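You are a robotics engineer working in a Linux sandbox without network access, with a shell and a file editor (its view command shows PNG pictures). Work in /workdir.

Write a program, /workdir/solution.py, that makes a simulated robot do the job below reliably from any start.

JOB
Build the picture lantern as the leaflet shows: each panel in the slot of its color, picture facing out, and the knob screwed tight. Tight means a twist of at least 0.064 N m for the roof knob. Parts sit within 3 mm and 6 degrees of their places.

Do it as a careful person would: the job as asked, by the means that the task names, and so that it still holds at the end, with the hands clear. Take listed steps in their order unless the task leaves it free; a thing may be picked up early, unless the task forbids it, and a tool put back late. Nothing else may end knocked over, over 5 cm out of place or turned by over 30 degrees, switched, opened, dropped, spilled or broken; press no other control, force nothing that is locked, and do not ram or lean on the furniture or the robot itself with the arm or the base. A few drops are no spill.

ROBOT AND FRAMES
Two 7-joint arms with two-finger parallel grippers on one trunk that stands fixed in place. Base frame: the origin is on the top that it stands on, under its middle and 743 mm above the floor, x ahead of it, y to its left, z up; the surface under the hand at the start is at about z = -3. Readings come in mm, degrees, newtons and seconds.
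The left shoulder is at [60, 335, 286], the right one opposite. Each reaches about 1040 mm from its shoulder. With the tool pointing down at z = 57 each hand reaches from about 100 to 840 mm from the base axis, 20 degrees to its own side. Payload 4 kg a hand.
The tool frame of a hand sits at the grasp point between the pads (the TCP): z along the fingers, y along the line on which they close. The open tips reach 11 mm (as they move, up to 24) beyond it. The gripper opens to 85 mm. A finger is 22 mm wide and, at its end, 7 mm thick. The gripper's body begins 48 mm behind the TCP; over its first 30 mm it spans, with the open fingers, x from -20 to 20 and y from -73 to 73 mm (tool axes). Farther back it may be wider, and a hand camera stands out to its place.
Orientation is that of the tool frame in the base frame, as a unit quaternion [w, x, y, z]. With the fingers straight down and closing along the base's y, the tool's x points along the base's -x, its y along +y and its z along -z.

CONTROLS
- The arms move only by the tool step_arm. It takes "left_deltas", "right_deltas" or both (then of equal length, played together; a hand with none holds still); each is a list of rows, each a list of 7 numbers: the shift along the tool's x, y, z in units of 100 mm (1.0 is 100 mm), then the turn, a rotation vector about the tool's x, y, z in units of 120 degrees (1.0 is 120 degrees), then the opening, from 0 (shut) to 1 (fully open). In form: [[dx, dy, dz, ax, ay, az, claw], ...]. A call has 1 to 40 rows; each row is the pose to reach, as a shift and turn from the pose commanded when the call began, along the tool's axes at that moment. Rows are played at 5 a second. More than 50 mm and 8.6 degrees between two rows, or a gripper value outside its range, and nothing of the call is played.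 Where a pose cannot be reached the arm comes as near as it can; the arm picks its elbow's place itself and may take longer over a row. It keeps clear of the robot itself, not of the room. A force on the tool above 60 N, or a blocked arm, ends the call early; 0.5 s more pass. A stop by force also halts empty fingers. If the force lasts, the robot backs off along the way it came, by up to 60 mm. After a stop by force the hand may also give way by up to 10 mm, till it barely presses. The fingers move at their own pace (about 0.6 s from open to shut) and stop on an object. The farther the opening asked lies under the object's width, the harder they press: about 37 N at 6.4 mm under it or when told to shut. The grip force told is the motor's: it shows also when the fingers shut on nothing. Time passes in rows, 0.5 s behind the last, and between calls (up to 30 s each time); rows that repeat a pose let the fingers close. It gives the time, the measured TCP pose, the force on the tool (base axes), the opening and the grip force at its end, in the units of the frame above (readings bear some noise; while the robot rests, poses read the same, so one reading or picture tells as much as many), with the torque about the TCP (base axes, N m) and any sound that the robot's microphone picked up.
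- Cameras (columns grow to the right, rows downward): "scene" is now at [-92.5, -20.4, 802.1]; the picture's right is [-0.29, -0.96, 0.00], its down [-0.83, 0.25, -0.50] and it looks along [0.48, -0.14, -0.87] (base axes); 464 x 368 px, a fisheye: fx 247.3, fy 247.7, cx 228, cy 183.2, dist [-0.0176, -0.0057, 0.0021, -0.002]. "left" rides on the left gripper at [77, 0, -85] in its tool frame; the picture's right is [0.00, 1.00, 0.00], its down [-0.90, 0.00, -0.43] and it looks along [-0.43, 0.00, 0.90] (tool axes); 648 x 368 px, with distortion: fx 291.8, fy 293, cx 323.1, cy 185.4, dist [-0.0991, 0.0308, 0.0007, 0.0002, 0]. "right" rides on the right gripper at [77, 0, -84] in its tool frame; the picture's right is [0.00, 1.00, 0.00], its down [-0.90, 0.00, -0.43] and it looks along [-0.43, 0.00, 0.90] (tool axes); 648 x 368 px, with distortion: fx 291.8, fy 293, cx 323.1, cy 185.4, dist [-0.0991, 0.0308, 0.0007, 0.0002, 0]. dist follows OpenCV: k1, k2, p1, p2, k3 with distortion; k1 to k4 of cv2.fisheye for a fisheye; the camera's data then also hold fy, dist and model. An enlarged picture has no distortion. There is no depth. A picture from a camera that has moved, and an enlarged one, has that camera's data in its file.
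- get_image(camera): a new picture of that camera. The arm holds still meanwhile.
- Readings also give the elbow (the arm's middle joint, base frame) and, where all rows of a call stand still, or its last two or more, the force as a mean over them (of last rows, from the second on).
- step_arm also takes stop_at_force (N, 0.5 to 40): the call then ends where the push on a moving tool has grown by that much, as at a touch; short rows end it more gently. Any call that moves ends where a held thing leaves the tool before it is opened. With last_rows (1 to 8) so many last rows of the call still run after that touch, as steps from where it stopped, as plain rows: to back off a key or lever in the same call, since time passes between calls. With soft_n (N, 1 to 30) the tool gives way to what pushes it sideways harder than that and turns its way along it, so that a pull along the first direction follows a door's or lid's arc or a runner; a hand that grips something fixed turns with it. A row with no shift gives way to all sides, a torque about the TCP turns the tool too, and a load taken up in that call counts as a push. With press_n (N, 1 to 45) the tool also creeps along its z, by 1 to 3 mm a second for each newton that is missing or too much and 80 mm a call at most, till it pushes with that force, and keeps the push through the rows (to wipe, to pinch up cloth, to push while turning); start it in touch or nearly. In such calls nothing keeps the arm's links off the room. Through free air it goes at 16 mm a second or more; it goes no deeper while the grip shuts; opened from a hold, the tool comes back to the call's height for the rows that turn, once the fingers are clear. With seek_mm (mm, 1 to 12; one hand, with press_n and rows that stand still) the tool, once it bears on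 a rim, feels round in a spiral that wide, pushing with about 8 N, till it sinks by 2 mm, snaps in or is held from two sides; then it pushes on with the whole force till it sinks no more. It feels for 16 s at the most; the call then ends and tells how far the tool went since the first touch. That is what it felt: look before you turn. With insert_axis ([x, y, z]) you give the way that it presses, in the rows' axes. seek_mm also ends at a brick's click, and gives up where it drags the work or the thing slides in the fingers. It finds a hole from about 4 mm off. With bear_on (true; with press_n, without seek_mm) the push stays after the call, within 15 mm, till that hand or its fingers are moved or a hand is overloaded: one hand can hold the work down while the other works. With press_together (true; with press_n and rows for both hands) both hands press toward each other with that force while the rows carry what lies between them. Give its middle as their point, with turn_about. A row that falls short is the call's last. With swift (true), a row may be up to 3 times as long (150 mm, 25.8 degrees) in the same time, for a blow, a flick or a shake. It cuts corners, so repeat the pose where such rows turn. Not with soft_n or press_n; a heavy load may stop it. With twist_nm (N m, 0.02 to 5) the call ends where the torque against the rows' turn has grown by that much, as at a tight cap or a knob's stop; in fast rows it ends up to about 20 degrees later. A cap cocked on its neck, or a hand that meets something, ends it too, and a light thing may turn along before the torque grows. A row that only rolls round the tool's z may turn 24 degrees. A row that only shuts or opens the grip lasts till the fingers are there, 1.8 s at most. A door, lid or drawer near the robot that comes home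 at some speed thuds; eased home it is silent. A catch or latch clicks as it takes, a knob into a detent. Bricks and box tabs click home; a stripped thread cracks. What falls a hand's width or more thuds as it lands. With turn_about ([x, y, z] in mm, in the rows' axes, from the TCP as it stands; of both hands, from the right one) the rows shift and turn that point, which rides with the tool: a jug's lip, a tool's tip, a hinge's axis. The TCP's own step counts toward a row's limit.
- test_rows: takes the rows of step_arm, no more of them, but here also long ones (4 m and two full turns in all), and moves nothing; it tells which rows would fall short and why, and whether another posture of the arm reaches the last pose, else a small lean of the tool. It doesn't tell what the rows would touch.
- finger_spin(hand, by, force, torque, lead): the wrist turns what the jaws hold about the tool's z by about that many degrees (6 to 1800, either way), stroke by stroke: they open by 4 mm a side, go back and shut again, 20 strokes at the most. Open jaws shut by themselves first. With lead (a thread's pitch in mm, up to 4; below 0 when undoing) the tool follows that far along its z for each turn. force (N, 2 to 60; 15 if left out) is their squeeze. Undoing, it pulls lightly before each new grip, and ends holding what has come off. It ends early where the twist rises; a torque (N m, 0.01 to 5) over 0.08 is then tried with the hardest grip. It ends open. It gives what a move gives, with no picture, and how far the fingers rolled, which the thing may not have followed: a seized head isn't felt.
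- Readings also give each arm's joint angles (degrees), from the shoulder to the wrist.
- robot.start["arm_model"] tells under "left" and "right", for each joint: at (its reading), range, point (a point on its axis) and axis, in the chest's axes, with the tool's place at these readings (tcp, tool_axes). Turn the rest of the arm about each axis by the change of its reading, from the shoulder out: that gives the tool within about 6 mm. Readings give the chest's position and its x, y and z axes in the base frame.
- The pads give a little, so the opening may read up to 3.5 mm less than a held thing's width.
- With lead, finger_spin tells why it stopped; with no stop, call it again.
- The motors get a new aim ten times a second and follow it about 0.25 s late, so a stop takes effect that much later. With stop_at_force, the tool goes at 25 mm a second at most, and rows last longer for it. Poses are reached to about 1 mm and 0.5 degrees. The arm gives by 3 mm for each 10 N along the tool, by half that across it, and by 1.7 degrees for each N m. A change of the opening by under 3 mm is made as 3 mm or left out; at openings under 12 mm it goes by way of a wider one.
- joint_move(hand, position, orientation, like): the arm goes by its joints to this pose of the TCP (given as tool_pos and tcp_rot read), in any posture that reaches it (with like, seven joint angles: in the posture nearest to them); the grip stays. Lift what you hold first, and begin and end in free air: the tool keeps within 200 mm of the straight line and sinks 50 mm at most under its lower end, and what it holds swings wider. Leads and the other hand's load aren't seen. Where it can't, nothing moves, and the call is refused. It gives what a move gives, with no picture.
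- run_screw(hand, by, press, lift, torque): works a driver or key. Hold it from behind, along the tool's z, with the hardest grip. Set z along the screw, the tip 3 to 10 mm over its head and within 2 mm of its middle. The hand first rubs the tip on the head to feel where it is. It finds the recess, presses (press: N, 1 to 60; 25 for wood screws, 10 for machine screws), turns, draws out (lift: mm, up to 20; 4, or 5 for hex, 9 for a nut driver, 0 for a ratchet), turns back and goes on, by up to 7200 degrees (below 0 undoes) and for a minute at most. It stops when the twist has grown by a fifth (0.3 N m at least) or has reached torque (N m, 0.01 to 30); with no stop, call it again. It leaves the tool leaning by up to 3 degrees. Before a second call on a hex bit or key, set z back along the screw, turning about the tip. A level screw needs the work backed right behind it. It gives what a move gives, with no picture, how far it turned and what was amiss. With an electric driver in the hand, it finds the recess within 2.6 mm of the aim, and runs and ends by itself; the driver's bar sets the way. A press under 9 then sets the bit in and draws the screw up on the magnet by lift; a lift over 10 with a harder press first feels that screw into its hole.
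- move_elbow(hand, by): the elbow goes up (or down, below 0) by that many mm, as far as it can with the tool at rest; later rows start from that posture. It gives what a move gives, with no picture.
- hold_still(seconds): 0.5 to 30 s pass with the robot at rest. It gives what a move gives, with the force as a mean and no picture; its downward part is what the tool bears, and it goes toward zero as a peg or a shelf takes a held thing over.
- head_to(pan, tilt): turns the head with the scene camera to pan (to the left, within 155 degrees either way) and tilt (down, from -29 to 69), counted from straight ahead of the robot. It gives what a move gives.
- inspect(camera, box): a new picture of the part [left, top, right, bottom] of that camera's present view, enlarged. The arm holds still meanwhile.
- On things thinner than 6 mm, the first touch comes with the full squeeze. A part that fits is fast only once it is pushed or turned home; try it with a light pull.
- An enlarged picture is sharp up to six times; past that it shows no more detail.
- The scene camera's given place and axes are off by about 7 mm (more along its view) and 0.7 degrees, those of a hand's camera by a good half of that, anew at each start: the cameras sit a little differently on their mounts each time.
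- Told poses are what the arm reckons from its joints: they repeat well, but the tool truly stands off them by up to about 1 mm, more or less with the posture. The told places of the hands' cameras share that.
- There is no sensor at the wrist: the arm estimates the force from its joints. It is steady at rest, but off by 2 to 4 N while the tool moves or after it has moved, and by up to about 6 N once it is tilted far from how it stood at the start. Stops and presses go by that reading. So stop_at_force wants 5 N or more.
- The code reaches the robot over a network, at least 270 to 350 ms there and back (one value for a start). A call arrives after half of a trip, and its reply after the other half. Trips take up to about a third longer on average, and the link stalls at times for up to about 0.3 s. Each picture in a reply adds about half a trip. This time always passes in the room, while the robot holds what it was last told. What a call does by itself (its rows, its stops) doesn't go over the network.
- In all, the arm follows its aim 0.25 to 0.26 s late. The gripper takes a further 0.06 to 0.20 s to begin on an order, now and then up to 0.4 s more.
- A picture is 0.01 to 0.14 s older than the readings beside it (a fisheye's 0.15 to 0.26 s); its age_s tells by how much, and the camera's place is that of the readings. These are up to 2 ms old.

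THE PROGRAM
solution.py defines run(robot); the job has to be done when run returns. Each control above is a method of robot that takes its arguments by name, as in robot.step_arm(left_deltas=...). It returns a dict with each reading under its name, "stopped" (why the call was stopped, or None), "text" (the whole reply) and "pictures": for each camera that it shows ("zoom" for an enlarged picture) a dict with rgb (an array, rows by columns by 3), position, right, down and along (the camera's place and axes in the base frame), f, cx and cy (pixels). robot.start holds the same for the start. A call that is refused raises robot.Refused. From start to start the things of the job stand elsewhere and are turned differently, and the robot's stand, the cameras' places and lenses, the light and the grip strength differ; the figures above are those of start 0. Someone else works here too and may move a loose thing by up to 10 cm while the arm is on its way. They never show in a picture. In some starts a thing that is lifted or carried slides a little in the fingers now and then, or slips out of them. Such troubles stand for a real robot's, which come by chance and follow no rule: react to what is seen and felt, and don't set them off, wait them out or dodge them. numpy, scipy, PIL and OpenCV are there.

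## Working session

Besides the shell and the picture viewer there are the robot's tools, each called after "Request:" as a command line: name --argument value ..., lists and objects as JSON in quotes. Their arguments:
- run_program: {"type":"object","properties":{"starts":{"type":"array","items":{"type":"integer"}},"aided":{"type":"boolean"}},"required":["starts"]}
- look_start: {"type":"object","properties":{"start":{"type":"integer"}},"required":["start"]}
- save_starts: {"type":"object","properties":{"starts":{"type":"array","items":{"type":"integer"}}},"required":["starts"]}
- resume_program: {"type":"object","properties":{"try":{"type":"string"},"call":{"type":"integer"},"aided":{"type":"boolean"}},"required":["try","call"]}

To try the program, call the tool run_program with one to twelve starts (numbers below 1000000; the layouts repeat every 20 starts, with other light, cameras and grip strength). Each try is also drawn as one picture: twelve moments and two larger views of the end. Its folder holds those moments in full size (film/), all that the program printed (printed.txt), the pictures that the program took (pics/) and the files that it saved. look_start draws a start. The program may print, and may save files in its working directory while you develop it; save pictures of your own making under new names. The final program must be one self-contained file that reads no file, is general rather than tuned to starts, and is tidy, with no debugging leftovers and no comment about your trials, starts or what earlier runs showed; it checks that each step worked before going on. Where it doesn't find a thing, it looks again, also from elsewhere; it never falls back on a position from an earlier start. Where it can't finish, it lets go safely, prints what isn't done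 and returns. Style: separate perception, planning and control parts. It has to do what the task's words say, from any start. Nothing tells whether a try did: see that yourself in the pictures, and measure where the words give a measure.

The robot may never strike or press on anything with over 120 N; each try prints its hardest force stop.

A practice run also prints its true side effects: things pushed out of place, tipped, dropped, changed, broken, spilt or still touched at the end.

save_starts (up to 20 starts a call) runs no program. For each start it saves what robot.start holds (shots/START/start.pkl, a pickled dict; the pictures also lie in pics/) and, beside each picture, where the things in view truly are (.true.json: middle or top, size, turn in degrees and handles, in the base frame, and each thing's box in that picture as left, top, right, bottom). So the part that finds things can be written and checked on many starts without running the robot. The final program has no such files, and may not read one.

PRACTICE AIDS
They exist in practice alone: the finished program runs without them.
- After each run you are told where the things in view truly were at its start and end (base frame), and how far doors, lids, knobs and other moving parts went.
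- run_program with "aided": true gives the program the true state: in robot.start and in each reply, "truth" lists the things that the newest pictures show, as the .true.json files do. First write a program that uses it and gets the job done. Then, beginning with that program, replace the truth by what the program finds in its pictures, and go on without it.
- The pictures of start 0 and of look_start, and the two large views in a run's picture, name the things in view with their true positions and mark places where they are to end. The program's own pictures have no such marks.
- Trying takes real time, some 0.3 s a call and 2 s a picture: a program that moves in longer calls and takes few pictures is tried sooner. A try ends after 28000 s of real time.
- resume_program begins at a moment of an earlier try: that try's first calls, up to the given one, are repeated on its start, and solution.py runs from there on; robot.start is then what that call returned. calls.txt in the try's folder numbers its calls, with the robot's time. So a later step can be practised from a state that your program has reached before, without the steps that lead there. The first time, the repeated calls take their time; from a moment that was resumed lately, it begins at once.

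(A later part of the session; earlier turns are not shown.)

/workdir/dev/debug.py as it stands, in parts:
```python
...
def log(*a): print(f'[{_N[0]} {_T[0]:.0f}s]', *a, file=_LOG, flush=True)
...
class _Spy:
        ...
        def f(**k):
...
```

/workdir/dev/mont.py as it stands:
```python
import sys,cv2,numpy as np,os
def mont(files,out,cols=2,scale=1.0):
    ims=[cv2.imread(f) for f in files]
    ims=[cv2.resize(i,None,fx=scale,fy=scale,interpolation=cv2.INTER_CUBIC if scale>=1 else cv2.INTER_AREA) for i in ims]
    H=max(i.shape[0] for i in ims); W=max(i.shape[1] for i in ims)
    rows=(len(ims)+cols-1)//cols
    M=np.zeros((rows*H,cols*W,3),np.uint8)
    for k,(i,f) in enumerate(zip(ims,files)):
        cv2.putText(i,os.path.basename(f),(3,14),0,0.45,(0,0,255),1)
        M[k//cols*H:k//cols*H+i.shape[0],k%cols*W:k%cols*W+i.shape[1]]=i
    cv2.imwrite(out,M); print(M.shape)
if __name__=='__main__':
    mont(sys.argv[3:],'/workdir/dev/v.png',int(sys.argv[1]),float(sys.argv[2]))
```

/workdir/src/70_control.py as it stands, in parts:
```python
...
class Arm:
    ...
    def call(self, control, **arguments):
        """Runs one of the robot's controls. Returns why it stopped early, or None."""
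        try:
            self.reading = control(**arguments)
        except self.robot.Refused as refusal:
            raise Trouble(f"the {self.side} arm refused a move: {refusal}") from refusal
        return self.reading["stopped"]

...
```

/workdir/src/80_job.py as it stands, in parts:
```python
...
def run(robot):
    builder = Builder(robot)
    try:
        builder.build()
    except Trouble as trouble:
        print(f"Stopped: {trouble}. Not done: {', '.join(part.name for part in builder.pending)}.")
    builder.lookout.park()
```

Request:
run_program --starts '[0,1,2,3,4,5]' --aided true

```text
start 0: the program ran to its end; ended at 1001 s after 489 calls; force stops 0; side effects: none; picture: runs/016_start0/film.png
truly, at the start (base frame, mm): tulip panel middle [405.0, -151.0, 45.0], turned -91.0 degrees; sun panel middle [411.0, 164.0, 45.0], turned -91.0 degrees; leaf panel middle [409.0, 59.0, 45.0], turned -91.0 degrees; snowflake panel middle [403.0, -256.0, 45.0], turned -91.0 degrees; battery tea light middle [305.0, 162.0, 24.0], turned -108.0 degrees; lantern roof middle [206.0, -219.0, 30.0], turned -164.0 degrees; roof knob middle [311.0, -136.0, 17.0], turned -159.0 degrees; lantern leaflet middle [624.0, -12.0, 130.0], turned -95.0 degrees; folded yellow t-shirt middle [477.0, -489.0, 36.0], turned -90.0 degrees; lantern board middle [339.0, -45.0, 7.0], turned -91.0 degrees; lantern base middle [289.0, -44.0, 14.0], turned -91.0 degrees; folded yellow t-shirt middle [488.0, -497.0, 15.0], turned -92.0 degrees; yellow t-shirt middle [476.0, 390.0, 31.0], its own corners (two of the hem, then the upper outer ends) [[481.0, 324.0, -1.0], [477.0, 373.0, -1.0], [576.0, 422.0, -2.0], [402.0, 337.0, -2.0]], the middle of its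 top edge [490.0, 468.0, -1.0], 19% lying open; shirts board middle [476.0, -492.0, 1.0], turned -91.0 degrees
truly, at the end (base frame, mm): tulip panel middle [252.0, -42.0, 49.0], turned -92.0 degrees; sun panel middle [288.0, -81.0, 49.0], turned -2.0 degrees; leaf panel middle [327.0, -45.0, 49.0], turned 88.0 degrees; snowflake panel middle [291.0, -6.0, 49.0], turned 178.0 degrees; battery tea light middle [289.0, -44.0, 37.0], turned -126.0 degrees; lantern roof middle [289.0, -44.0, 107.0], turned 178.0 degrees; roof knob middle [289.0, -44.0, 137.0], turned -18.0 degrees; folded yellow t-shirt middle [477.0, -489.0, 36.0], turned -90.0 degrees; yellow t-shirt middle [476.0, 390.0, 31.0], its own corners (two of the hem, then the upper outer ends) [[481.0, 324.0, -1.0], [477.0, 373.0, -1.0], [576.0, 422.0, -2.0], [402.0, 337.0, -2.0]], the middle of its top edge [490.0, 468.0, -1.0], 19% lying open; folded yellow t-shirt middle [488.0, -497.0, 15.0], turned -92.0 degrees; shirts board middle [476.0, -492.0, 1.0], turned -91.0 degrees

start 1: the program crashed; ended at 699 s after 365 calls; force stops 0; side effects: none; picture: runs/016_start1/film.png
truly, at the start (base frame, mm): tulip panel middle [360.0, -32.0, 47.0], turned -93.0 degrees; sun panel middle [377.0, 283.0, 47.0], turned -93.0 degrees; leaf panel middle [372.0, 178.0, 47.0], turned -93.0 degrees; snowflake panel middle [354.0, -137.0, 47.0], turned -93.0 degrees; battery tea light middle [245.0, 301.0, 26.0], turned 66.0 degrees; lantern roof middle [196.0, -56.0, 34.0], turned -150.0 degrees; roof knob middle [145.0, -202.0, 11.0], turned -42.0 degrees; lantern leaflet middle [571.0, 51.0, 132.0], turned -99.0 degrees; lantern board middle [298.0, 77.0, 9.0], turned -93.0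 degrees; lantern base middle [248.0, 79.0, 16.0], turned -93.0 degrees; yellow t-shirt middle [450.0, 506.0, 33.0], its own corners (two of the hem, then the upper outer ends) [[453.0, 440.0, 1.0], [451.0, 489.0, 1.0], [552.0, 534.0, 0.0], [375.0, 456.0, 0.0]], the middle of its top edge [468.0, 584.0, 1.0], 19% lying open; folded yellow t-shirt middle [420.0, -372.0, 38.0], turned -92.0 degrees; folded yellow t-shirt middle [430.0, -381.0, 17.0], turned -94.0 degrees; shirts board middle [419.0, -376.0, 3.0], turned -93.0 degrees
truly, at the end (base frame, mm): tulip panel middle [211.0, 82.0, 51.0], turned -93.0 degrees; sun panel middle [246.0, 42.0, 51.0], turned -3.0 degrees; leaf panel middle [286.0, 77.0, 51.0], turned 87.0 degrees; snowflake panel middle [251.0, 117.0, 51.0], turned 177.0 degrees; battery tea light middle [249.0, 80.0, 39.0], turned 65.0 degrees; lantern roof middle [249.0, 80.0, 109.0], turned -99.0 degrees; roof knob middle [249.0, 80.0, 147.0], turned 117.0 degrees; lantern base middle [248.0, 79.0, 16.0], turned -93.0 degrees; lantern board middle [298.0, 77.0, 9.0], turned -93.0 degrees; lantern leaflet middle [571.0, 51.0, 132.0], turned -99.0 degrees; folded yellow t-shirt middle [420.0, -372.0, 38.0], turned -92.0 degrees; folded yellow t-shirt middle [430.0, -381.0, 17.0], turned -94.0 degrees
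Trying again: the yellow panel slipped out of the fingers.
Trying again: the left hand fell short.
Trying again: the hand has no clear way.
Trying again: the hand has no clear way.
Trying again: the hand has no clear way.
Trying again: the hand has no clear way.
Trying again: the hand has no clear way.
Trying again: the hand has no clear way.
Trying again: the hand has no clear way.
Stopped: the knob could not be fitted. Not done: knob.
Traceback (most recent call last):
  File "solution.py", line 1436, in run
    try: _run(_Spy(robot))
         ~~~~^^^^^^^^^^^^^
  File "solution.py", line 1372, in run
    builder.lookout.park()
    ~~~~~~~~~~~~~~~~~~~~^^
  File "solution.py", line 1078, in park
    self.send(arm, arm.model.parked)
    ~~~~~~~~~^^^^^^^^^^^^^^^^^^^^^^^
  File "solution.py", line 1073, in send
    arm.travel(tool, self.surroundings(arm), self.level + 180)
    ~~~~~~~~~~^^^^^^^^^^^^^^^^^^^^^^^^^^^^^^^^^^^^^^^^^^^^^^^^
  File "solution.py", line 1403, in w
    r = f(*a, **k)
  File "solution.py", line 1035, in travel
    self.move(plan_route(self.model, self.tool, self.joints[-1], target, moving, bodies, floor))
              ~~~~~~~~~~^^^^^^^^^^^^^^^^^^^^^^^^^^^^^^^^^^^^^^^^^^^^^^^^^^^^^^^^^^^^^^^^^^^^^^^
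  File "solution.py", line 778, in plan_route
    raise Trouble("the hand has no clear way")
<run_path>.Trouble: the hand has no clear way

start 2: the program ran to its end; ended at 856 s after 401 calls; force stops 0; side effects: none; picture: runs/016_start2/film.png
truly, at the start (base frame, mm): tulip panel middle [406.0, -70.0, 47.0], turned -87.0 degrees; sun panel middle [389.0, 244.0, 47.0], turned -87.0 degrees; leaf panel middle [394.0, 139.0, 47.0], turned -87.0 degrees; snowflake panel middle [412.0, -175.0, 47.0], turned -87.0 degrees; battery tea light middle [238.0, 146.0, 26.0], turned -141.0 degrees; lantern roof middle [251.0, -90.0, 34.0], turned 17.0 degrees; roof knob middle [317.0, -238.0, 19.0], turned 171.0 degrees; folded yellow t-shirt middle [503.0, -402.0, 38.0], turned -86.0 degrees; folded yellow t-shirt middle [514.0, -409.0, 17.0], turned -88.0 degrees; shirts board middle [502.0, -405.0, 3.0], turned -87.0 degrees; lantern leaflet middle [618.0, 126.0, 132.0], turned -90.0 degrees; lantern board middle [332.0, 31.0, 9.0], turned -87.0 degrees; lantern base middle [282.0, 28.0, 16.0], turned -87.0 degrees; yellow t-shirt middle [437.0, 474.0, 33.0], its own corners (two of the hem, then the upper outer ends) [[447.0, 409.0, 1.0], [440.0, 457.0, 1.0], [534.0, 514.0, 0.0], [367.0, 416.0, 0.0]], the middle of its top edge [446.0, 553.0, 1.0], 19% lying open
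truly, at the end (base frame, mm): tulip panel middle [406.0, -70.0, 47.0], turned -87.0 degrees; sun panel middle [415.0, -176.0, 47.0], turned -87.0 degrees; leaf panel middle [316.0, 30.0, 51.0], turned 93.0 degrees; snowflake panel middle [280.0, 64.0, 51.0], turned -177.0 degrees; battery tea light middle [282.0, 28.0, 39.0], turned -149.0 degrees; lantern roof middle [251.0, -90.0, 34.0], turned 17.0 degrees; roof knob middle [317.0, -238.0, 19.0], turned 171.0 degrees; yellow t-shirt middle [437.0, 474.0, 33.0], its own corners (two of the hem, then the upper outer ends) [[447.0, 409.0, 1.0], [440.0, 457.0, 1.0], [534.0, 514.0, 0.0], [367.0, 416.0, 0.0]], the middle of its top edge [446.0, 553.0, 1.0], 19% lying open; folded yellow t-shirt middle [503.0, -402.0, 38.0], turned -86.0 degrees; folded yellow t-shirt middle [514.0, -409.0, 17.0], turned -88.0 degrees; shirts board middle [502.0, -405.0, 3.0], turned -87.0 degrees
Trying again: the left hand was stopped: stopped in row 8 (left hand): the held thing left the tool; the commanded pose is now the measured one.
Trying again: the right hand did not get hold of the yellow panel.
Trying again: the right hand did not get hold of the yellow panel.
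Trying again: the left hand was stopped: stopped in row 5 (left hand): the held thing left the tool; the commanded pose is now the measured one.
Trying again: the left hand was stopped: stopped in row 9 (left hand): the held thing left the tool; the commanded pose is now the measured one.
Stopped: the yellow panel could not be fitted. Not done: yellow panel, green panel, roof, knob.

start 3: the program ran to its end; ended at 1005 s after 482 calls; force stops 0; side effects: none; picture: runs/016_start3/film.png
truly, at the start (base frame, mm): tulip panel middle [355.0, -26.0, 41.0], turned -97.0 degrees; sun panel middle [393.0, 287.0, 41.0], turned -97.0 degrees; leaf panel middle [380.0, 183.0, 41.0], turned -97.0 degrees; snowflake panel middle [342.0, -130.0, 41.0], turned -97.0 degrees; battery tea light middle [194.0, 285.0, 17.0], turned -150.0 degrees; lantern roof middle [259.0, -23.0, 27.0], turned -110.0 degrees; roof knob middle [158.0, -144.0, 13.0], turned 176.0 degrees; yellow t-shirt middle [481.0, 505.0, 26.0], its own corners (two of the hem, then the upper outer ends) [[479.0, 439.0, -6.0], [480.0, 488.0, -6.0], [584.0, 527.0, -6.0], [402.0, 460.0, -6.0]], the middle of its top edge [503.0, 581.0, -5.0], 19% lying open; lantern leaflet middle [599.0, 125.0, 126.0], turned -100.0 degrees; lantern board middle [300.0, 87.0, 3.0], turned -97.0 degrees; lantern base middle [250.0, 93.0, 10.0], turned -97.0 degrees; folded yellow t-shirt middle [392.0, -369.0, 32.0], turned -96.0 degrees; folded yellow t-shirt middle [402.0, -378.0, 11.0], turned -98.0 degrees; shirts board middle [390.0, -373.0, -3.0], turned -97.0 degrees
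truly, at the end (base frame, mm): tulip panel middle [216.0, 98.0, 45.0], turned -97.0 degrees; sun panel middle [247.0, 57.0, 45.0], turned -7.0 degrees; leaf panel middle [285.0, 89.0, 45.0], turned 83.0 degrees; snowflake panel middle [256.0, 129.0, 45.0], turned 173.0 degrees; battery tea light middle [251.0, 93.0, 32.0], turned -106.0 degrees; lantern roof middle [259.0, -23.0, 27.0], turned -110.0 degrees; roof knob middle [158.0, -144.0, 13.0], turned 176.0 degrees; folded yellow t-shirt middle [392.0, -369.0, 32.0], turned -96.0 degrees; yellow t-shirt middle [481.0, 505.0, 26.0], its own corners (two of the hem, then the upper outer ends) [[479.0, 439.0, -6.0], [480.0, 488.0, -6.0], [584.0, 527.0, -6.0], [402.0, 460.0, -6.0]], the middle of its top edge [503.0, 581.0, -5.0], 19% lying open; folded yellow t-shirt middle [402.0, -378.0, 11.0], turned -98.0 degrees; shirts board middle [390.0, -373.0, -3.0], turned -97.0 degrees; lantern leaflet middle [599.0, 125.0, 126.0], turned -100.0 degrees
Trying again: the orange panel slipped out of the fingers.
Trying again: the green panel did not go in.
Trying again: the green panel has moved.
Trying again: the hand has no clear way.
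Trying again: no hand can get at the green panel.
Trying again: no hand can get at the green panel.
Trying again: no hand can get at the green panel.
Trying again: no hand can get at the green panel.
Trying again: the hand has no clear way.
Stopped: the green panel could not be fitted. Not done: green panel, roof, knob.

start 4: the program ran to its end; ended at 962 s after 456 calls; force stops 0; side effects: none; picture: runs/016_start4/film.png
truly, at the start (base frame, mm): tulip panel middle [385.0, 37.0, 45.0], turned -84.0 degrees; sun panel middle [351.0, 350.0, 45.0], turned -84.0 degrees; leaf panel middle [362.0, 246.0, 45.0], turned -84.0 degrees; snowflake panel middle [397.0, -67.0, 45.0], turned -84.0 degrees; battery tea light middle [280.0, 415.0, 21.0], turned -131.0 degrees; lantern roof middle [230.0, 4.0, 32.0], turned 99.0 degrees; yellow t-shirt middle [386.0, 583.0, 31.0], its own corners (two of the hem, then the upper outer ends) [[400.0, 518.0, -1.0], [390.0, 566.0, -1.0], [482.0, 627.0, -2.0], [320.0, 521.0, -2.0]], the middle of its top edge [391.0, 662.0, -1.0], 19% lying open; lantern leaflet middle [574.0, 112.0, 130.0], turned -92.0 degrees; lantern board middle [306.0, 134.0, 7.0], turned -84.0 degrees; lantern base middle [257.0, 129.0, 14.0], turned -84.0 degrees; folded yellow t-shirt middle [500.0, -289.0, 36.0], turned -82.0 degrees; folded yellow t-shirt middle [512.0, -295.0, 15.0], turned -85.0 degrees; shirts board middle [499.0, -292.0, 1.0], turned -84.0 degrees
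truly, at the end (base frame, mm): tulip panel middle [219.0, 125.0, 49.0], turned -85.0 degrees; sun panel middle [260.0, 91.0, 49.0], turned 5.0 degrees; leaf panel middle [294.0, 132.0, 49.0], turned 95.0 degrees; lantern roof middle [256.0, 128.0, 107.0], turned 95.0 degrees; roof knob middle [256.0, 128.0, 138.0], turned 171.0 degrees; yellow t-shirt middle [386.0, 583.0, 31.0], its own corners (two of the hem, then the upper outer ends) [[400.0, 518.0, -1.0], [390.0, 566.0, -1.0], [482.0, 627.0, -2.0], [320.0, 521.0, -2.0]], the middle of its top edge [391.0, 662.0, -1.0], 19% lying open; folded yellow t-shirt middle [500.0, -289.0, 36.0], turned -82.0 degrees; folded yellow t-shirt middle [512.0, -295.0, 15.0], turned -85.0 degrees; shirts board middle [499.0, -292.0, 1.0], turned -84.0 degrees; lantern leaflet middle [574.0, 112.0, 130.0], turned -92.0 degrees

start 5: the program crashed; ended at 750 s after 403 calls; force stops 0; side effects: none; picture: runs/016_start5/film.png
truly, at the start (base frame, mm): tulip panel middle [355.0, -101.0, 40.0], turned -86.0 degrees; sun panel middle [331.0, 213.0, 40.0], turned -86.0 degrees; leaf panel middle [339.0, 108.0, 40.0], turned -86.0 degrees; snowflake panel middle [363.0, -206.0, 40.0], turned -86.0 degrees; battery tea light middle [192.0, 92.0, 19.0], turned 163.0 degrees; lantern roof middle [173.0, -167.0, 27.0], turned 175.0 degrees; roof knob middle [234.0, -255.0, 12.0], turned -41.0 degrees; lantern leaflet middle [536.0, -65.0, 125.0], turned -85.0 degrees; folded yellow t-shirt middle [459.0, -431.0, 32.0], turned -84.0 degrees; folded yellow t-shirt middle [470.0, -438.0, 10.0], turned -87.0 degrees; yellow t-shirt middle [374.0, 444.0, 26.0], its own corners (two of the hem, then the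 upper outer ends) [[385.0, 379.0, -6.0], [377.0, 427.0, -6.0], [470.0, 485.0, -7.0], [305.0, 384.0, -6.0]], the middle of its top edge [381.0, 523.0, -6.0], 19% lying open; lantern board middle [279.0, -2.0, 2.0], turned -86.0 degrees; shirts board middle [458.0, -435.0, -4.0], turned -86.0 degrees; lantern base middle [229.0, -6.0, 9.0], turned -86.0 degrees
truly, at the end (base frame, mm): tulip panel middle [193.0, -8.0, 44.0], turned -86.0 degrees; sun panel middle [232.0, -43.0, 44.0], turned 4.0 degrees; leaf panel middle [267.0, -2.0, 44.0], turned 94.0 degrees; lantern roof middle [231.0, -6.0, 102.0], turned 180.0 degrees; roof knob middle [231.0, -6.0, 140.0], turned -175.0 degrees; lantern base middle [230.0, -6.0, 9.0], turned -86.0 degrees; lantern board middle [279.0, -2.0, 2.0], turned -86.0 degrees; lantern leaflet middle [536.0, -65.0, 125.0], turned -85.0 degrees; folded yellow t-shirt middle [459.0, -431.0, 32.0], turned -84.0 degrees; folded yellow t-shirt middle [470.0, -438.0, 10.0], turned -87.0 degrees; shirts board middle [458.0, -435.0, -4.0], turned -86.0 degrees
Trying again: the tea light did not go in.
Trying again: the left hand fell short.
Trying again: the hand has no clear way.
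Trying again: the hand has no clear way.
Trying again: the hand has no clear way.
Trying again: the hand has no clear way.
Trying again: the hand has no clear way.
Trying again: the hand has no clear way.
Trying again: the hand has no clear way.
Stopped: the knob could not be fitted. Not done: knob.
Traceback (most recent call last):
  File "solution.py", line 1436, in run
    try: _run(_Spy(robot))
         ~~~~^^^^^^^^^^^^^
  File "solution.py", line 1372, in run
    builder.lookout.park()
    ~~~~~~~~~~~~~~~~~~~~^^
  File "solution.py", line 1078, in park
    self.send(arm, arm.model.parked)
    ~~~~~~~~~^^^^^^^^^^^^^^^^^^^^^^^
  File "solution.py", line 1073, in send
    arm.travel(tool, self.surroundings(arm), self.level + 180)
    ~~~~~~~~~~^^^^^^^^^^^^^^^^^^^^^^^^^^^^^^^^^^^^^^^^^^^^^^^^
  File "solution.py", line 1403, in w
    r = f(*a, **k)
  File "solution.py", line 1035, in travel
    self.move(plan_route(self.model, self.tool, self.joints[-1], target, moving, bodies, floor))
              ~~~~~~~~~~^^^^^^^^^^^^^^^^^^^^^^^^^^^^^^^^^^^^^^^^^^^^^^^^^^^^^^^^^^^^^^^^^^^^^^^
  File "solution.py", line 778, in plan_route
    raise Trouble("the hand has no clear way")
<run_path>.Trouble: the hand has no clear way
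```

```bash
cd /workdir; cat > dev/lg.sh <<'E'
# lg.sh run start from to [pattern to drop]
awk -v a=$3 -v b=$4 '{n=substr($1,2)+0; if ($0 !~ /^\[/ || (n>=a && n<=b)) print}' /workdir/runs/$1_start$2/log.txt | grep -vE "${5:-recognise}" | sed -E "s/ +/ /g; s/\[ /[/g; s/ \]/]/g; s/'//g; s/ tilt 0.0//; s/ [0-9]+s\]/]/" | cut -c1-190
E
for s in 0 1 2 3 4 5; do echo "-- $s"; grep -E "===|PRINT|real time|SOUND" runs/016_start$s/log.txt | cut -c1-90 | sed 's/=== transfer//; s/PRINT Trying again//' | tr '\n' ' ' | cut -c1-900; echo; done; sh dev/lg.sh 016 2 180 300
```

```text
-- 0
[65 86s]  tea light [159 239s]  orange panel [197 314s]  blue panel [233 381s]  yellow panel [271 452s]  green panel [303 526s]  roof [348 616s]  knob [489 1001s] real time 1321 cpu 180 

-- 1
[68 91s]  tea light [112 202s]  orange panel [154 280s]  blue panel [192 352s]  yellow panel [202 377s] : the yellow panel slipped out of the fingers. ['0.93/0.98',  [213 389s]  yellow panel [250 458s]  green panel [281 525s]  roof [316 597s]  knob [347 674s] : the left hand fell short. ['0.67/0.95', '0.90/0.84'] [350 678s] : the hand has no clear way. ['0.67/0.95', '0.90/0.84'] [353 682s] : the hand has no clear way. ['0.67/0.95', '0.90/0.84'] [356 686s] : the hand has no clear way. ['0.67/0.95', '0.90/0.84'] [359 691s] : the hand has no clear way. ['0.67/0.95', '0.90/0.84'] [362 694s] : the hand has no clear way. ['0.67/0.95', '0.90/0.84'] [363 696s] : the hand has no clear way. ['0.67/0.95', '0.90/0.84'] [364 697s] : the hand has no clear way. ['0.67/0.95', '0.90/0.84'] [364 697s] PRINT Stopped: the knob could not be fitted. Not done: knob. ['0.67/0.95', '0.9 [365 699s] real time 842 

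-- 2
[67 91s]  tea light [111 201s]  orange panel [152 281s]  blue panel [189 352s]  yellow panel [200 380s]    SOUND heard: thud [200 380s] : the left hand was stopped: stopped in row 8 (left hand): th [218 393s]  yellow panel [230 455s] : the right hand did not get hold of the yellow panel. ['0.87 [237 467s]  yellow panel [248 503s] : the right hand did not get hold of the yellow panel. ['0.87 [255 515s]  yellow panel [276 570s]  yellow panel [287 601s] : the left hand was stopped: stopped in row 5 (left hand): th [297 614s]  yellow panel [341 711s]  yellow panel [352 740s]    SOUND heard: thud [352 740s] : the left hand was stopped: stopped in row 9 (left hand): th [371 756s]  yellow panel [398 844s] PRINT Stopped: the yellow panel could not be fitted. Not done: yellow panel, gr [401 856s] real time 997 cpu 173 

-- 3
[64 85s]  tea light [107 186s]  orange panel [119 221s] : the orange panel slipped out of the fingers. ['0.88/0.84',  [135 236s]  orange panel [178 318s]  blue panel [214 387s]  yellow panel [247 453s]  green panel [323 577s] : the green panel did not go in. ['0.70/0.84', '0.82/0.75'] [338 592s]  green panel [435 882s] : the green panel has moved. ['0.93/0.33', '0.24/0.19'] [440 894s]  green panel [441 894s] : the hand has no clear way. ['0.77/0.88', '0.97/0.32'] [442 894s]  green panel [448 909s] : no hand can get at the green panel. ['0.69/0.31', '0.88/0.3 [451 921s]  green panel [458 939s] : no hand can get at the green panel. ['0.88/0.32', '0.84/0.3 [460 950s]  green panel [466 963s] : no hand can get at the green panel. ['0.72/0.32', '0.87/0.3 [469 974s]  green panel [477 991s] : no hand can get at the green panel. ['0.64/0.21', '0.94/0.3 [480 1001s]  green panel [482 1004s] : the h

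-- 4
[66 86s]  tea light [108 191s]  orange panel [147 265s]  blue panel [187 338s]  yellow panel [222 405s]  green panel [275 493s]  roof [312 566s]  knob [456 962s] real time 1237 cpu 159 

-- 5
[68 93s]  tea light [147 240s] : the tea light did not go in. ['0.85/0.98', '0.83/0.44'] [162 255s]  tea light [177 281s]  orange panel [217 361s]  blue panel [253 432s]  yellow panel [287 502s]  green panel [319 572s]  roof [354 648s]  knob [385 724s] : the left hand fell short. ['0.82/0.95', '0.93/0.80'] [388 728s] : the hand has no clear way. ['0.82/0.95', '0.93/0.80'] [391 732s] : the hand has no clear way. ['0.82/0.95', '0.93/0.80'] [394 737s] : the hand has no clear way. ['0.82/0.95', '0.93/0.80'] [397 741s] : the hand has no clear way. ['0.82/0.95', '0.93/0.80'] [400 745s] : the hand has no clear way. ['0.82/0.95', '0.93/0.80'] [401 747s] : the hand has no clear way. ['0.82/0.95', '0.93/0.80'] [402 748s] : the hand has no clear way. ['0.82/0.95', '0.93/0.80'] [402 748s] PRINT Stopped: the knob could not be fitted. Not done: knob. ['0.82/0.95', '0.9 [403 750s] real time 944 cpu 137

[181] measure blue panel [0.26 -0.46 0.33 -0.15 -0.93 0.03] [0.83/0.86, 0.91/0.70] base [281.4 27.4 7.8] yaw 3.3 
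[182] travel left [407. 464. 306.] lean 0 [-18 9 4 96 -1 74 22]
[184] travel right [408. -465. 306.] lean 0 [3 10 29 97 -5 74 27]
[189] === transfer yellow panel
[191] travel left [463. 332. 224.] lean 17 [-4 26 6 91 -14 76 -34]
[193] travel left [437. 138. 224.] lean 17 [22 31 -19 84 17 81 22]
[194] picture_side 0.124
[194] examine yellow panel [389.9 244.7 9.4] yaw -177.2 tilt 2.8 0.74/0.86 | vs truth [-0.1 0.7 2.3] tilt 3
[194] plan left final True w 4 26 pitch 0 leans 3 0 to base [283.4 -8.6 11.8] yaw -86.8
[195] travel left [383. 245. 147.] lean 3 [-9 18 -30 122 16 40 55]
[196] confirm [389.8 244. 8.9] yaw -177.1 tilt 3.3 0.99/0.65 | vs truth [-0.5 -0.1 1.8] tilt 3
[199] guide 1 short [-0. 0.44 0.32 -0. -0.16 -0.08] F [1.5 -0.2 -0.3] w 4.0
[200] STOP step_arm stopped in row 8 (left hand): the held thing left the tool
[200] SOUND heard: thud
[200] PRINT Trying again: the left hand was stopped: stopped in row 8 (left hand): the held thing left the tool; the commanded pose is now the measured one. [0.74/0.86, 0.99/0.65]
[206] travel left [407. 464. 306.] lean 0 [-25 10 -5 96 1 74 20]
[207] travel right [408. -465. 306.] lean 0 [2 10 28 97 -5 74 27]
[218] === transfer yellow panel
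[220] travel left [417. 283. 182.] lean 17 [-6 26 -10 100 -4 68 -29]
[222] travel left [350. 118. 182.] lean 17 [21 29 -32 101 22 71 11]
[223] picture_side 0.184
[223] examine yellow panel [337.2 197.4 10.5] yaw -59.3 tilt 90.7 0.87/0.99 | vs truth [-0.7 -0.1 1.1] tilt 90
[223] plan right final False w 66 85 pitch 90 leans 1 0 to base [272.4 187.1 11.8] yaw 3.2 tilt 90.0
[225] travel left [407. 464. 306.] lean 0 [-17 9 5 97 -1 74 22]
[227] travel right [308. 232. 82.] lean 1 [63 54 -8 64 8 63 60]
[228] confirm [337.8 196.9 8.9] yaw 152.2 tilt 89.2 0.87/0.94 | vs truth [-0.3 -0.8 0.4] tilt 90
[230] PRINT Trying again: the right hand did not get hold of the yellow panel. [0.87/0.99, 0.87/0.94]
[234] travel right [408. -465. 306.] lean 0 [1 10 27 97 -4 74 27]
[237] === transfer yellow panel
[239] travel left [416. 282. 183.] lean 17 [1 26 1 100 -9 69 -23]
[241] travel left [349. 117. 183.] lean 17 [28 27 -22 100 18 70 15]
[242] picture_side -0.185
[242] examine yellow panel [337.1 197.2 10.5] yaw -60.8 tilt 90.7 0.87/0.99 | vs truth [-0.8 -0.3 1.] tilt 90
[242] plan right final False w 66 85 pitch 90 leans 1 0 to base [272.5 187.1 11.8] yaw 3.2 tilt 90.0
[243] travel left [407. 464. 306.] lean 0 [-17 10 5 96 -1 74 22]
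[245] travel right [308. 232. 81.] lean 1 [62 54 -10 64 10 63 58]
[246] confirm [337.5 196.7 8.8] yaw 148.7 tilt 89.1 0.89/0.94 | vs truth [-0.5 -1. 0.4] tilt 90
[248] PRINT Trying again: the right hand did not get hold of the yellow panel. [0.87/0.99, 0.89/0.94]
[252] travel right [408. -465. 306.] lean 0 [-3 10 22 97 -4 74 26]
[255] === transfer yellow panel
[257] travel left [416. 281. 182.] lean 17 [1 25 1 101 -9 68 -24]
[259] travel left [347. 116. 182.] lean 17 [28 28 -23 100 18 71 15]
[260] picture_side 0.184
[260] examine yellow panel [335.5 195.8 10.6] yaw -61.6 tilt 90.8 0.88/0.99 | vs truth [-0.3 0.4 1.] tilt 90
[260] plan right final False w 66 85 pitch 90 leans 1 0 to base [272.4 187.1 11.8] yaw 3.2 tilt 90.0
[261] travel left [407. 464. 306.] lean 0 [-18 10 4 97 -1 74 22]
[263] travel right [317. 218. 82.] lean 1 [60 53 -12 67 11 62 58]
[264] confirm [335.8 195.7 8.8] yaw 153.1 tilt 89.3 0.87/0.95 | vs truth [-0.2 0.1 0.3] tilt 90
[267] guide 1 short [0.64 0.24 0.7 0. -0.06 0.15] F [1.4 -1.6 0.5] w 66.0
[268] travel right [300. 189. 44.] lean 0 [75 52 19 78 -19 53 -48]
[269] guide 1 short [-0.6 0.68 0.08 -0.12 -0.11 -0.] F [0.3 -1. 0.5] w 66.0
[273] travel right [408. -465. 306.] lean 0 [10 10 38 97 -6 74 29]
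[276] === transfer yellow panel
[278] travel left [424. 232. 184.] lean 17 [7 27 -2 98 -8 70 -26]
[280] travel left [337. 76. 184.] lean 17 [32 30 -25 97 19 73 15]
[281] picture_side 0.145
[281] examine yellow panel [274.1 188. 10.1] yaw -154.9 tilt 91.0 0.85/0.99 | vs truth [-0. 0.3 0.4] tilt 90
[281] plan left final False w 66 85 pitch 60 leans 31 60 to rack [413. -175.6 7.8] yaw 3.2
[282] travel left [354. 193. 76.] lean 31 [11 43 -7 101 -6 65 -16]
[283] confirm [273.9 187.8 9.9] yaw -35.4 tilt 89.6 0.98/0.97 | vs truth [-0.2 0. 1.2] tilt 90
[286] guide 1 short [0.39 -0.13 -0.55 -0.03 0.11 -0.11] F [0.5 -2.1 -1.6] w 66.0
[287] STOP step_arm stopped in row 5 (left hand): the held thing left the tool
[287] PRINT Trying again: the left hand was stopped: stopped in row 5 (left hand): the held thing left the tool; the commanded pose is now the measured one. [0.85/0.99, 0.98/0.97]
[292] travel left [407. 464. 306.] lean 0 [-18 9 4 96 -1 74 22]
[294] travel right [408. -465. 306.] lean 0 [9 11 37 97 -7 75 29]
[297] === transfer yellow panel
[299] travel left [447. 270. 173.] lean 17 [1 27 3 101 -16 64 -43]
```

```bash
cd /workdir; sh dev/lg.sh 016 2 300 401 "recognise|306\.\]"; echo; sh dev/lg.sh 016 1 196 225 "recognise|306\.\]"; echo;  sh dev/lg.sh 016 3 112 150 "recognise|306\.\]"
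```

```text
[301] travel left [376. 59. 173.] lean 17 [32 34 -26 92 25 73 25]
[302] picture_side 0.179
[302] examine yellow panel [339.5 183.2 13.] yaw 2.0 tilt 80.4 0.77/0.96 | vs truth [-0.1 -0.3 0.7] tilt 80
[302] plan right final False w 66 85 pitch 45 leans 36 45 to rack [395.3 138.9 7.8] yaw 3.2
[306] travel right [412. 142. 82.] lean 36 [32 60 -11 62 -25 72 129]
[307] confirm [340.5 182.7 11.4] yaw 0.9 tilt 79.5 0.89/0.97 | vs truth [0.8 -0.5 -0.3] tilt 80
[310] guide 1 short [0.36 0.26 -0.37 0.01 -0.11 0.02] F [0.8 -0.2 -0.8] w 66.0
[311] travel right [380. 138. 89.] lean 45 [102 52 40 104 36 23 72]
[312] travel left [461. 320. 220.] lean 27 [-11 28 6 94 -24 77 -44]
[315] measure yellow panel [-1.48 -0.41 24.1 -0.01 0.82 -1.05] [0.83/0.00, 0.84/0.91] rack [395.2 138.7 9.6] yaw 3.1 
[316] guide 1 short [0.24 0.4 0.75 -0.05 0.21 0.19] F [0.6 -1.1 -0.7] w 66.0
[319] measure yellow panel [-0.29 0.25 13.88 -0.07 0.23 -0.15] [0.78/0.00, 0.81/0.92] rack [395.3 138.9 9.7] yaw 3.2 
[320] guide 22 short [0.07 -0.16 -0.42 -0.07 -0.17 -0.15] F [-0.1 0.6 -0.6] w 66.0
[323] measure yellow panel [0.67 0.14 -1.54 0.03 -0.38 -0.18] [0.77/0.00, 0.80/0.92] rack [395.3 138.7 9.7] yaw 3.3 
[324] guide 1 short [-0.31 -0.28 0.26 -0.06 0. -0.15] F [-0.5 -0.1 -1.1] w 66.0
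[327] measure yellow panel [-0.06 -0.1 13.58 -0.16 0.1 -0.18] [0.77/0.00, 0.81/0.92] rack [395.3 138.7 9.7] yaw 3.2 
[328] guide 22 short [0.34 -0.03 -0.12 -0.1 0.1 -0.03] F [-0.3 -0.8 -0.5] w 66.0
[331] measure yellow panel [0.24 -0.23 -0.26 -0.15 0.09 -0.26] [0.76/0.00, 0.78/0.91] rack [395.4 138.7 9.5] yaw 3.3 
[341] === transfer yellow panel
[343] travel left [473. 229. 223.] lean 17 [4 27 0 90 -14 74 -49]
[345] travel left [420. 24. 223.] lean 17 [32 39 -26 73 23 88 20]
[346] picture_side -0.095
[346] examine yellow panel [396.1 139.2 9.5] yaw 3.2 tilt 1.6 0.87/0.76 | vs truth [0.1 0.5 2.5] tilt 1
[346] plan left final True w 4 26 pitch 0 leans 2 0 to base [283.4 -8.6 11.8] yaw -86.8
[347] travel left [400. 140. 147.] lean 2 [5 27 -31 110 16 49 42]
[348] confirm [396.2 138.5 9.] yaw 3.2 tilt 1.1 0.99/0.65 | vs truth [-0.1 -0.3 2.] tilt 1
[351] guide 1 short [0.24 -0.32 0.51 0. -0. -0.] F [0.1 1.2 0.6] w 4.0
[352] STOP step_arm stopped in row 9 (left hand): the held thing left the tool
[352] SOUND heard: thud
[352] PRINT Trying again: the left hand was stopped: stopped in row 9 (left hand): the held thing left the tool; the commanded pose is now the measured one. [0.87/0.76, 0.99/0.65]
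[371] === transfer yellow panel
[373] travel left [457. 88. 204.] lean 17 [21 37 -8 77 -5 80 -34]
[375] travel left [337. -44. 204.] lean 17 [45 39 -27 76 24 84 18]
[376] picture_side -0.111
[376] examine yellow panel [350.9 90.8 8.9] yaw 31.2 tilt 33.1 0.82/0.79 | vs truth [-0.8 0.4 1.4] tilt 33
[376] plan left final False w 66 85 pitch 30 leans 3 30 to rack [413. -175.5 7.8] yaw -176.8
[377] travel left [321. 72. 131.] lean 3 [16 28 -42 116 30 46 72]
[378] confirm [351.4 90.3 8.5] yaw 31.5 tilt 33.2 0.90/0.45 | vs truth [-0.4 0.1 1.] tilt 33
[381] guide 1 short [0.19 -0.17 0.47 0. 0. 0.] F [1.4 1.6 -1.8] w 66.0
[383] travel left [404. -176. 108.] lean 30 [85 48 27 84 13 42 -80]
[385] travel right [478. -356. 221.] lean 27 [10 36 47 89 -40 91 -25]
[388] measure yellow panel [1.34 -0.63 23.62 2.65 0.03 -179.79] [0.83/0.00, 0.82/0.67] rack [413.6 -175.6 8.9] yaw 3.0 
[389] guide 1 short [-0. -0.39 -0.41 -0.32 -0.19 0.14] F [2.1 -0.5 2.] w 66.0
[392] measure yellow panel [-0.09 0.29 12.59 0.1 0.26 -179.72] [0.86/0.00, 0.84/0.68] rack [413.6 -175.3 8.9] yaw 2.9 
[393] guide 22 short [-0.5 0.29 0.09 0.42 0.05 -0.22] F [2.8 0.8 4.1] w 66.0
[396] measure yellow panel [0.33 -0.5 0.18 0.18 0.61 179.61] [0.81/0.00, 0.76/0.68] rack [413.5 -175.5 8.6] yaw 2.9 
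[398] PRINT Stopped: the yellow panel could not be fitted. Not done: yellow panel, green panel, roof, knob. [0.81/0.00, 0.76/0.68]
[401] real time 997 cpu 173

[196] travel left [468. 183. 217.] lean 17 [24 32 -3 83 10 80 28]
[197] picture_side 0.131
[197] examine yellow panel [378.7 282.3 8.2] yaw 176.9 tilt 2.9 0.93/0.98 | vs truth [-0.3 -0.6 1.1] tilt 3
[197] plan left final True w 4 26 pitch 0 leans 3 0 to base [246.5 42.3 11.4] yaw -93.3
[198] travel left [372. 283. 146.] lean 3 [0 14 -10 126 4 37 81]
[199] confirm [378.6 282. 8.3] yaw 176.9 tilt 3.2 0.99/0.65 | vs truth [-0.6 -0.8 1.3] tilt 3
[202] STOP step_arm stopped in row 3 (left hand): the held thing left the tool
[202] PRINT Trying again: the yellow panel slipped out of the fingers. [0.93/0.98, 0.99/0.65]
[213] === transfer yellow panel
[215] travel left [480. 380. 224.] lean 17 [-6 30 12 85 -14 81 -24]
[217] travel left [464. 202. 224.] lean 17 [17 30 -11 84 14 81 24]
[218] picture_side -0.138
[218] examine yellow panel [379.4 282. 7.8] yaw 176.8 tilt 6.3 0.95/0.99 | vs truth [0. 0.2 0.5] tilt 7
[218] plan left final True w 4 26 pitch 0 leans 6 0 to base [246.5 42.3 11.4] yaw -93.3
[219] travel left [364. 283. 145.] lean 6 [-10 12 -22 130 10 32 74]
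[220] confirm [379.3 281.9 8.] yaw 176.8 tilt 6.5 0.99/0.65 | vs truth [-0.2 0.1 0.7] tilt 7
[223] guide 1 short [0.3 -0.01 -0.13 0. -0. -0.08] F [0.3 1. -0.2] w 3.9
[224] travel left [246. 32. 124.] lean 0 [45 23 -17 119 10 39 -66]
[225] travel right [356. -115. 229.] lean 27 [22 18 8 108 -29 68 -54]

[113] travel left [416. 71. 213.] lean 17 [40 33 -3 82 11 80 28]
[114] picture_side 0.12
[114] examine orange panel [381.3 182.7 1.8] yaw 173.0 tilt 2.3 0.88/0.84 | vs truth [-0.3 -0.1 0.8] tilt 3
[114] plan left final True w 4 26 pitch 0 leans 2 0 to base [286.4 87.9 3.6] yaw -6.9
[115] travel left [376. 184. 139.] lean 2 [48 19 29 122 -14 40 -93]
[116] confirm [382. 182.6 0.9] yaw 173.0 tilt 3.0 0.92/0.60 | vs truth [-0.1 -0.3 -0.1] tilt 3
[119] PRINT Trying again: the orange panel slipped out of the fingers. [0.88/0.84, 0.92/0.60]
[135] === transfer orange panel
[138] travel left [466. 257. 218.] lean 17 [27 31 39 91 -27 81 -21]
[141] travel left [408. 69. 218.] lean 17 [46 32 4 82 7 80 31]
[142] picture_side 0.118
[142] examine orange panel [382. 182.3 1.6] yaw 173.0 tilt 5.9 0.88/0.86 | vs truth [-0.1 -0.1 0.3] tilt 7
[142] plan left final True w 4 26 pitch 0 leans 6 0 to base [286.3 87.9 3.6] yaw -6.9
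[143] travel left [368. 184. 138.] lean 6 [56 17 37 127 -16 34 -92]
[144] confirm [382.8 182.6 2.1] yaw 172.8 tilt 6.4 0.94/0.61 | vs truth [0.4 0.2 0.9] tilt 7
[147] guide 1 short [1.24 -0.26 -0.43 -0.08 0.07 -0.08] F [-0.8 0.5 0.2] w 4.0
[149] travel left [296. 87. 116.] lean 0 [24 24 -28 122 19 39 31]
```

```bash
cd /workdir; sh dev/lg.sh 016 1 318 351 "recognise|306\.\]"; echo;  sh dev/lg.sh 016 5 375 388 "recognise|306\.\]"; echo; sh dev/lg.sh 016 5 80 112 "recognise|306\.\]"; echo; sh dev/lg.sh 016 3 250 300 "recognise|306\.\]"
```

```text
[319] travel left [254. -232. 186.] lean 17 [62 54 -7 46 -7 91 -50]
[321] travel left [39. -148. 186.] lean 17 [75 34 -44 96 44 65 72]
[322] examine knob [144.6 -201.3 0.] yaw 3.5 tilt 1.5 0.90/0.96 | vs truth [-0.1 0.5 0.9] tilt 0
[322] plan left final True w 25.5 47.5 pitch 0 leans 1 0 to roof [248.5 79.3 127.7] yaw -78.4 tilt 0.1
[324] travel left [146. -203. 82.] lean 1 [88 45 14 84 -14 54 -60]
[325] confirm [145.4 -201.8 1.3] yaw 3.3 tilt 0.9 0.89/0.88 | vs truth [0.6 0.1 2.2] tilt 0
[328] guide 1 short [0.34 -0.37 0.11 0. -0. 0.] F [-0.1 0.8 0.6] w 25.5
[329] travel left [249. 79. 179.] lean 0 [54 11 2 121 -1 48 39]
[330] travel right [358. -78. 340.] lean 27 [23 14 3 91 -26 84 -70]
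[333] measure knob [0.88 -0.51 21.02 -0.96 -0.12 0.] [0.78/0.98, 0.85/0.73] roof [248.5 78.7 82.9] yaw -93.2 -30.0
[334] guide 1 short [-0.78 -0.12 0.13 -0.01 -0.08 -0.] F [0.1 0.2 0.3] w 25.5
[337] measure knob [-0.5 -0.26 11.73 0.57 -0.33 0.] [0.79/0.97, 0.87/0.70] roof [248.5 78.8 82.9] yaw -93.3 -31.0
[338] guide 22 short [-0.14 1. 0.32 0.18 0.18 0.] F [-0.5 0. 0.5] w 25.5
[341] measure knob [0.05 0.13 7.27 -0.87 0.57 0.] [0.77/0.97, 0.87/0.69] roof [248.9 79.1 82.9] yaw -93.2 -30.0
[342] finger_spin 120.0 [22 16 -38 122 15 46 142]
[345] measure knob [-0.18 -0.02 6.97 -1.03 1.4 0.] [0.67/0.95, 0.90/0.84] roof [248.8 79.5 82.4] yaw -99.2 -144.0
[347] PRINT Trying again: the left hand fell short. [0.67/0.95, 0.90/0.84]
[350] PRINT Trying again: the hand has no clear way. [0.67/0.95, 0.90/0.84]

[375] measure knob [0.3 0.02 11.59 -0.74 -0.89 0.] [0.74/0.98, 0.91/0.68] roof [229.6 -6.2 76.1] yaw -175.4 121.0
[376] guide 22 short [0.69 -0.32 0.68 -0.11 -0.2 0.] F [1.4 0. 3.5] w 25.5
[379] measure knob [0.22 -0.15 7.42 -1.12 0.05 0.] [0.79/0.97, 0.92/0.73] roof [230.4 -6.3 76.2] yaw -174.9 120.0
[380] finger_spin 120.0 [33 25 -40 114 23 47 114]
[383] measure knob [-0.04 -0.12 6.93 -0.61 -0.14 0.] [0.82/0.95, 0.93/0.80] roof [230.4 -6.4 75.9] yaw 179.5 5.0
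[385] PRINT Trying again: the left hand fell short. [0.82/0.95, 0.93/0.80]
[388] PRINT Trying again: the hand has no clear way. [0.82/0.95, 0.93/0.80]

[80] guide 1 short [-0.15 0.38 0.31 -0. 0. 0.] F [0.8 -0.8 -2.2] w 35.3
[81] travel left [229. -6. 66.] lean 0 [68 31 6 119 -6 30 2]
[83] travel right [338. -163. 222.] lean 27 [12 16 5 112 -27 68 -49]
[86] measure tea light [-0.64 0.71 20.65 -2.75 -2.09 0.] [0.81/0.98, 0.78/0.40] base [229.4 -6.6 0.9] yaw 4.4 
[87] guide 1 short [-0.46 0.01 0.23 -0.28 -0.05 0.08] F [1.2 0.7 0.3] w 35.3
[90] measure tea light [-0.44 0.28 8.6 4.45 2.44 0.] [0.74/0.98, 0.82/0.50] base [229.3 -6.7 0.9] yaw 4.4 
[91] guide 1 short [0.15 -0.21 0.48 0.19 0.21 0.19] F [1.8 -1.9 -0.6] w 35.3
[94] measure tea light [0.48 -0.29 7.95 -4.19 -2.16 0.] [0.83/0.98, 0.79/0.42] base [229.4 -6.7 0.8] yaw 4.4 
[95] guide 1 short [-0.3 0.54 -0.31 0.14 -0.07 0.08] F [1.7 1.4 -1.6] w 35.3
[98] measure tea light [0.31 0.2 7.74 3.18 1.36 0.] [0.83/0.98, 0.83/0.47] base [229.4 -6.6 0.8] yaw 4.5 
[99] guide 1 short [0.4 -0.83 -0.12 -0.4 0.05 -0.04] F [2.2 1.8 -0.3] w 35.3
[102] measure tea light [-0.53 -0.09 7.89 -3.27 -1.43 0.] [0.79/0.98, 0.79/0.40] base [229.4 -6.7 0.9] yaw 4.4 
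[103] guide 1 short [-0.47 0.57 -0.56 0.38 -0.2 -0.12] F [0.9 0.2 -0.3] w 35.3
[106] measure tea light [0.3 0.06 7.76 3.55 1.42 0.] [0.80/0.98, 0.84/0.45] base [229.4 -6.6 0.7] yaw 4.4 
[107] guide 1 short [0.47 -0.62 0.7 -0.18 0.2 -0.07] F [0.9 -0.1 -0.7] w 35.3
[110] measure tea light [-0.14 -0.36 8.09 -3.32 -1.83 0.] [0.84/0.98, 0.79/0.40] base [229.4 -6.6 0.8] yaw 4.4 
[111] guide 1 short [0.09 0.31 -0.77 -0.05 0.03 0.03] F [-0.6 0.1 0.7] w 35.3

[251] travel right [342. 90. 220.] lean 17 [52 42 -19 66 21 89 25]
[252] picture_side -0.1
[252] examine green panel [356.6 -25.9 -0.1] yaw 173.0 tilt 3.0 0.83/0.84 | vs truth [-0.5 0.2 -1.2] tilt 4
[252] plan right final True w 4 26 pitch 0 leans 3 0 to base [214.9 96. 4.5] yaw 173.6
[253] travel right [349. -26. 137.] lean 3 [34 27 -19 107 15 46 22]
[254] confirm [357.1 -25.7 -0.] yaw 173.0 tilt 3.4 0.97/0.68 | vs truth [-0.3 0.5 -1.1] tilt 4
[257] guide 1 short [-0.61 -0.66 0.2 0. 0. -0.] F [0.6 1.1 -0.7] w 4.0
[258] travel right [205. 97. 117.] lean 0 [57 34 -21 101 16 48 -2]
[259] travel left [231. 288. 221.] lean 27 [-2 -5 25 136 -23 65 -47]
[262] measure green panel [11.23 1.19 31.89 0.73 -0.56 0.52] [0.67/0.79, 0.72/0.53] base [250.4 91.5 0.9] yaw -6.5 
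[263] STOP step_arm stopped in row 2 (right hand): touch
[263] guide 1 short [10.54 2.85 14.2 0.89 -0.55 0.53] F [0.4 0.8 0.1] w 4.0
[266] measure green panel [12.46 1.63 30.26 0.95 -2.23 1.02] [0.66/0.67, 0.73/0.57] base [250.3 91.5 1.] yaw -6.6 
[267] guide 1 short [1.58 -0.34 1.41 0.07 -0.26 -0.18] F [-1.3 0.5 3.4] w 4.3
[270] measure green panel [0.75 -2.45 18.8 -3.36 0.76 0.28] [0.57/0.60, 0.55/0.39] base [250.6 91.8 1.1] yaw -7.1 
[271] guide 1 short [-1.1 -2.05 1.95 -0.49 0.04 -0.07] F [-0.3 0.6 6.1] w 4.3
[274] measure green panel [-5.73 -3.37 17.31 -2.17 3.7 -0.8] [0.53/0.59, 0.49/0.43] base [250.3 93.1 2.] yaw -7.4 
[275] guide 1 short [-1.01 -1.3 0.68 -0.43 0.29 -0.01] F [-0.2 2.1 7.2] w 4.3
[278] measure green panel [9.4 0.34 7.41 3.68 -10.86 9.31] [0.55/0.63, 0.63/0.66] base [250.6 92.6 1.5] yaw -7.2 
[279] guide 1 short [1.41 4.01 -4.49 0.86 -0.34 -0.07] F [-0.8 0.8 0.3] w 4.3
[282] measure green panel [10.17 3.82 7.31 3.43 -8.87 7.31] [0.62/0.83, 0.64/0.68] base [250.7 92.8 1.9] yaw -7.2 
[283] guide 1 short [-0.54 -0.29 -0.32 0.01 0.16 -0.] F [0.3 0.9 0.] w 4.0
[286] measure green panel [8.85 3.74 14.24 3.8 -7.59 7.11] [0.63/0.83, 0.62/0.71] base [250.7 92.5 1.4] yaw -7.1 
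[287] guide 1 short [0.02 -0.31 0.54 -0.08 0.09 0.01] F [-0.2 0.3 0.3] w 4.0
[290] measure green panel [8.1 3.93 20.11 4.32 -7.1 6.73] [0.61/0.81, 0.64/0.71] base [250.7 92.3 1.3] yaw -7.1 
[291] guide 1 short [-0.62 0.1 -0.08 -0.08 0.07 -0.] F [0.3 1.8 0.3] w 4.0
[294] measure green panel [-2.16 -1.74 14.83 -0.72 0.85 1.14] [0.66/0.80, 0.65/0.69] base [250.7 91.6 0.9] yaw -7.0 
[295] guide 1 short [0.61 -0.56 0.02 0.16 -0.01 0.09] F [0. 1.3 0.1] w 4.0
[298] measure green panel [1.96 0.84 18.66 -0.86 1.05 -6.91] [0.69/0.83, 0.80/0.70] base [250.8 92.4 1.5] yaw -7.0 
[299] guide 1 short [-0.27 0.33 -0.68 0.04 -0.19 0.05] F [-0.4 1.9 0.9] w 4.0
```

```bash
cd /workdir; cat > dev/pc.py <<'E'
"""pc.py run start cols scale call... : montage of the pictures of these calls"""
import sys,glob,subprocess
def pics(run,start):
    d=f'/workdir/runs/{run}_start{start}'
    calls=[int(l.split()[0]) for l in open(d+'/calls.txt') if l.split()[-1]=='inspect']
    fs=sorted(glob.glob(d+'/pics/*_zoom.png'),key=lambda f:int(f.split('/')[-1].split('_')[0]))
    return dict(zip(calls[-len(fs):],fs))
if __name__=='__main__':
    m=pics(*sys.argv[1:3])
    subprocess.run(['python','/workdir/dev/mont.py',*sys.argv[3:5],*[m[int(c)] for c in sys.argv[5:] if int(c) in m]])
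E
python dev/pc.py 016 3 3 0.9 260 261 262 264 265 266 268 269 270
```

```text
(1254, 1749, 3)
```

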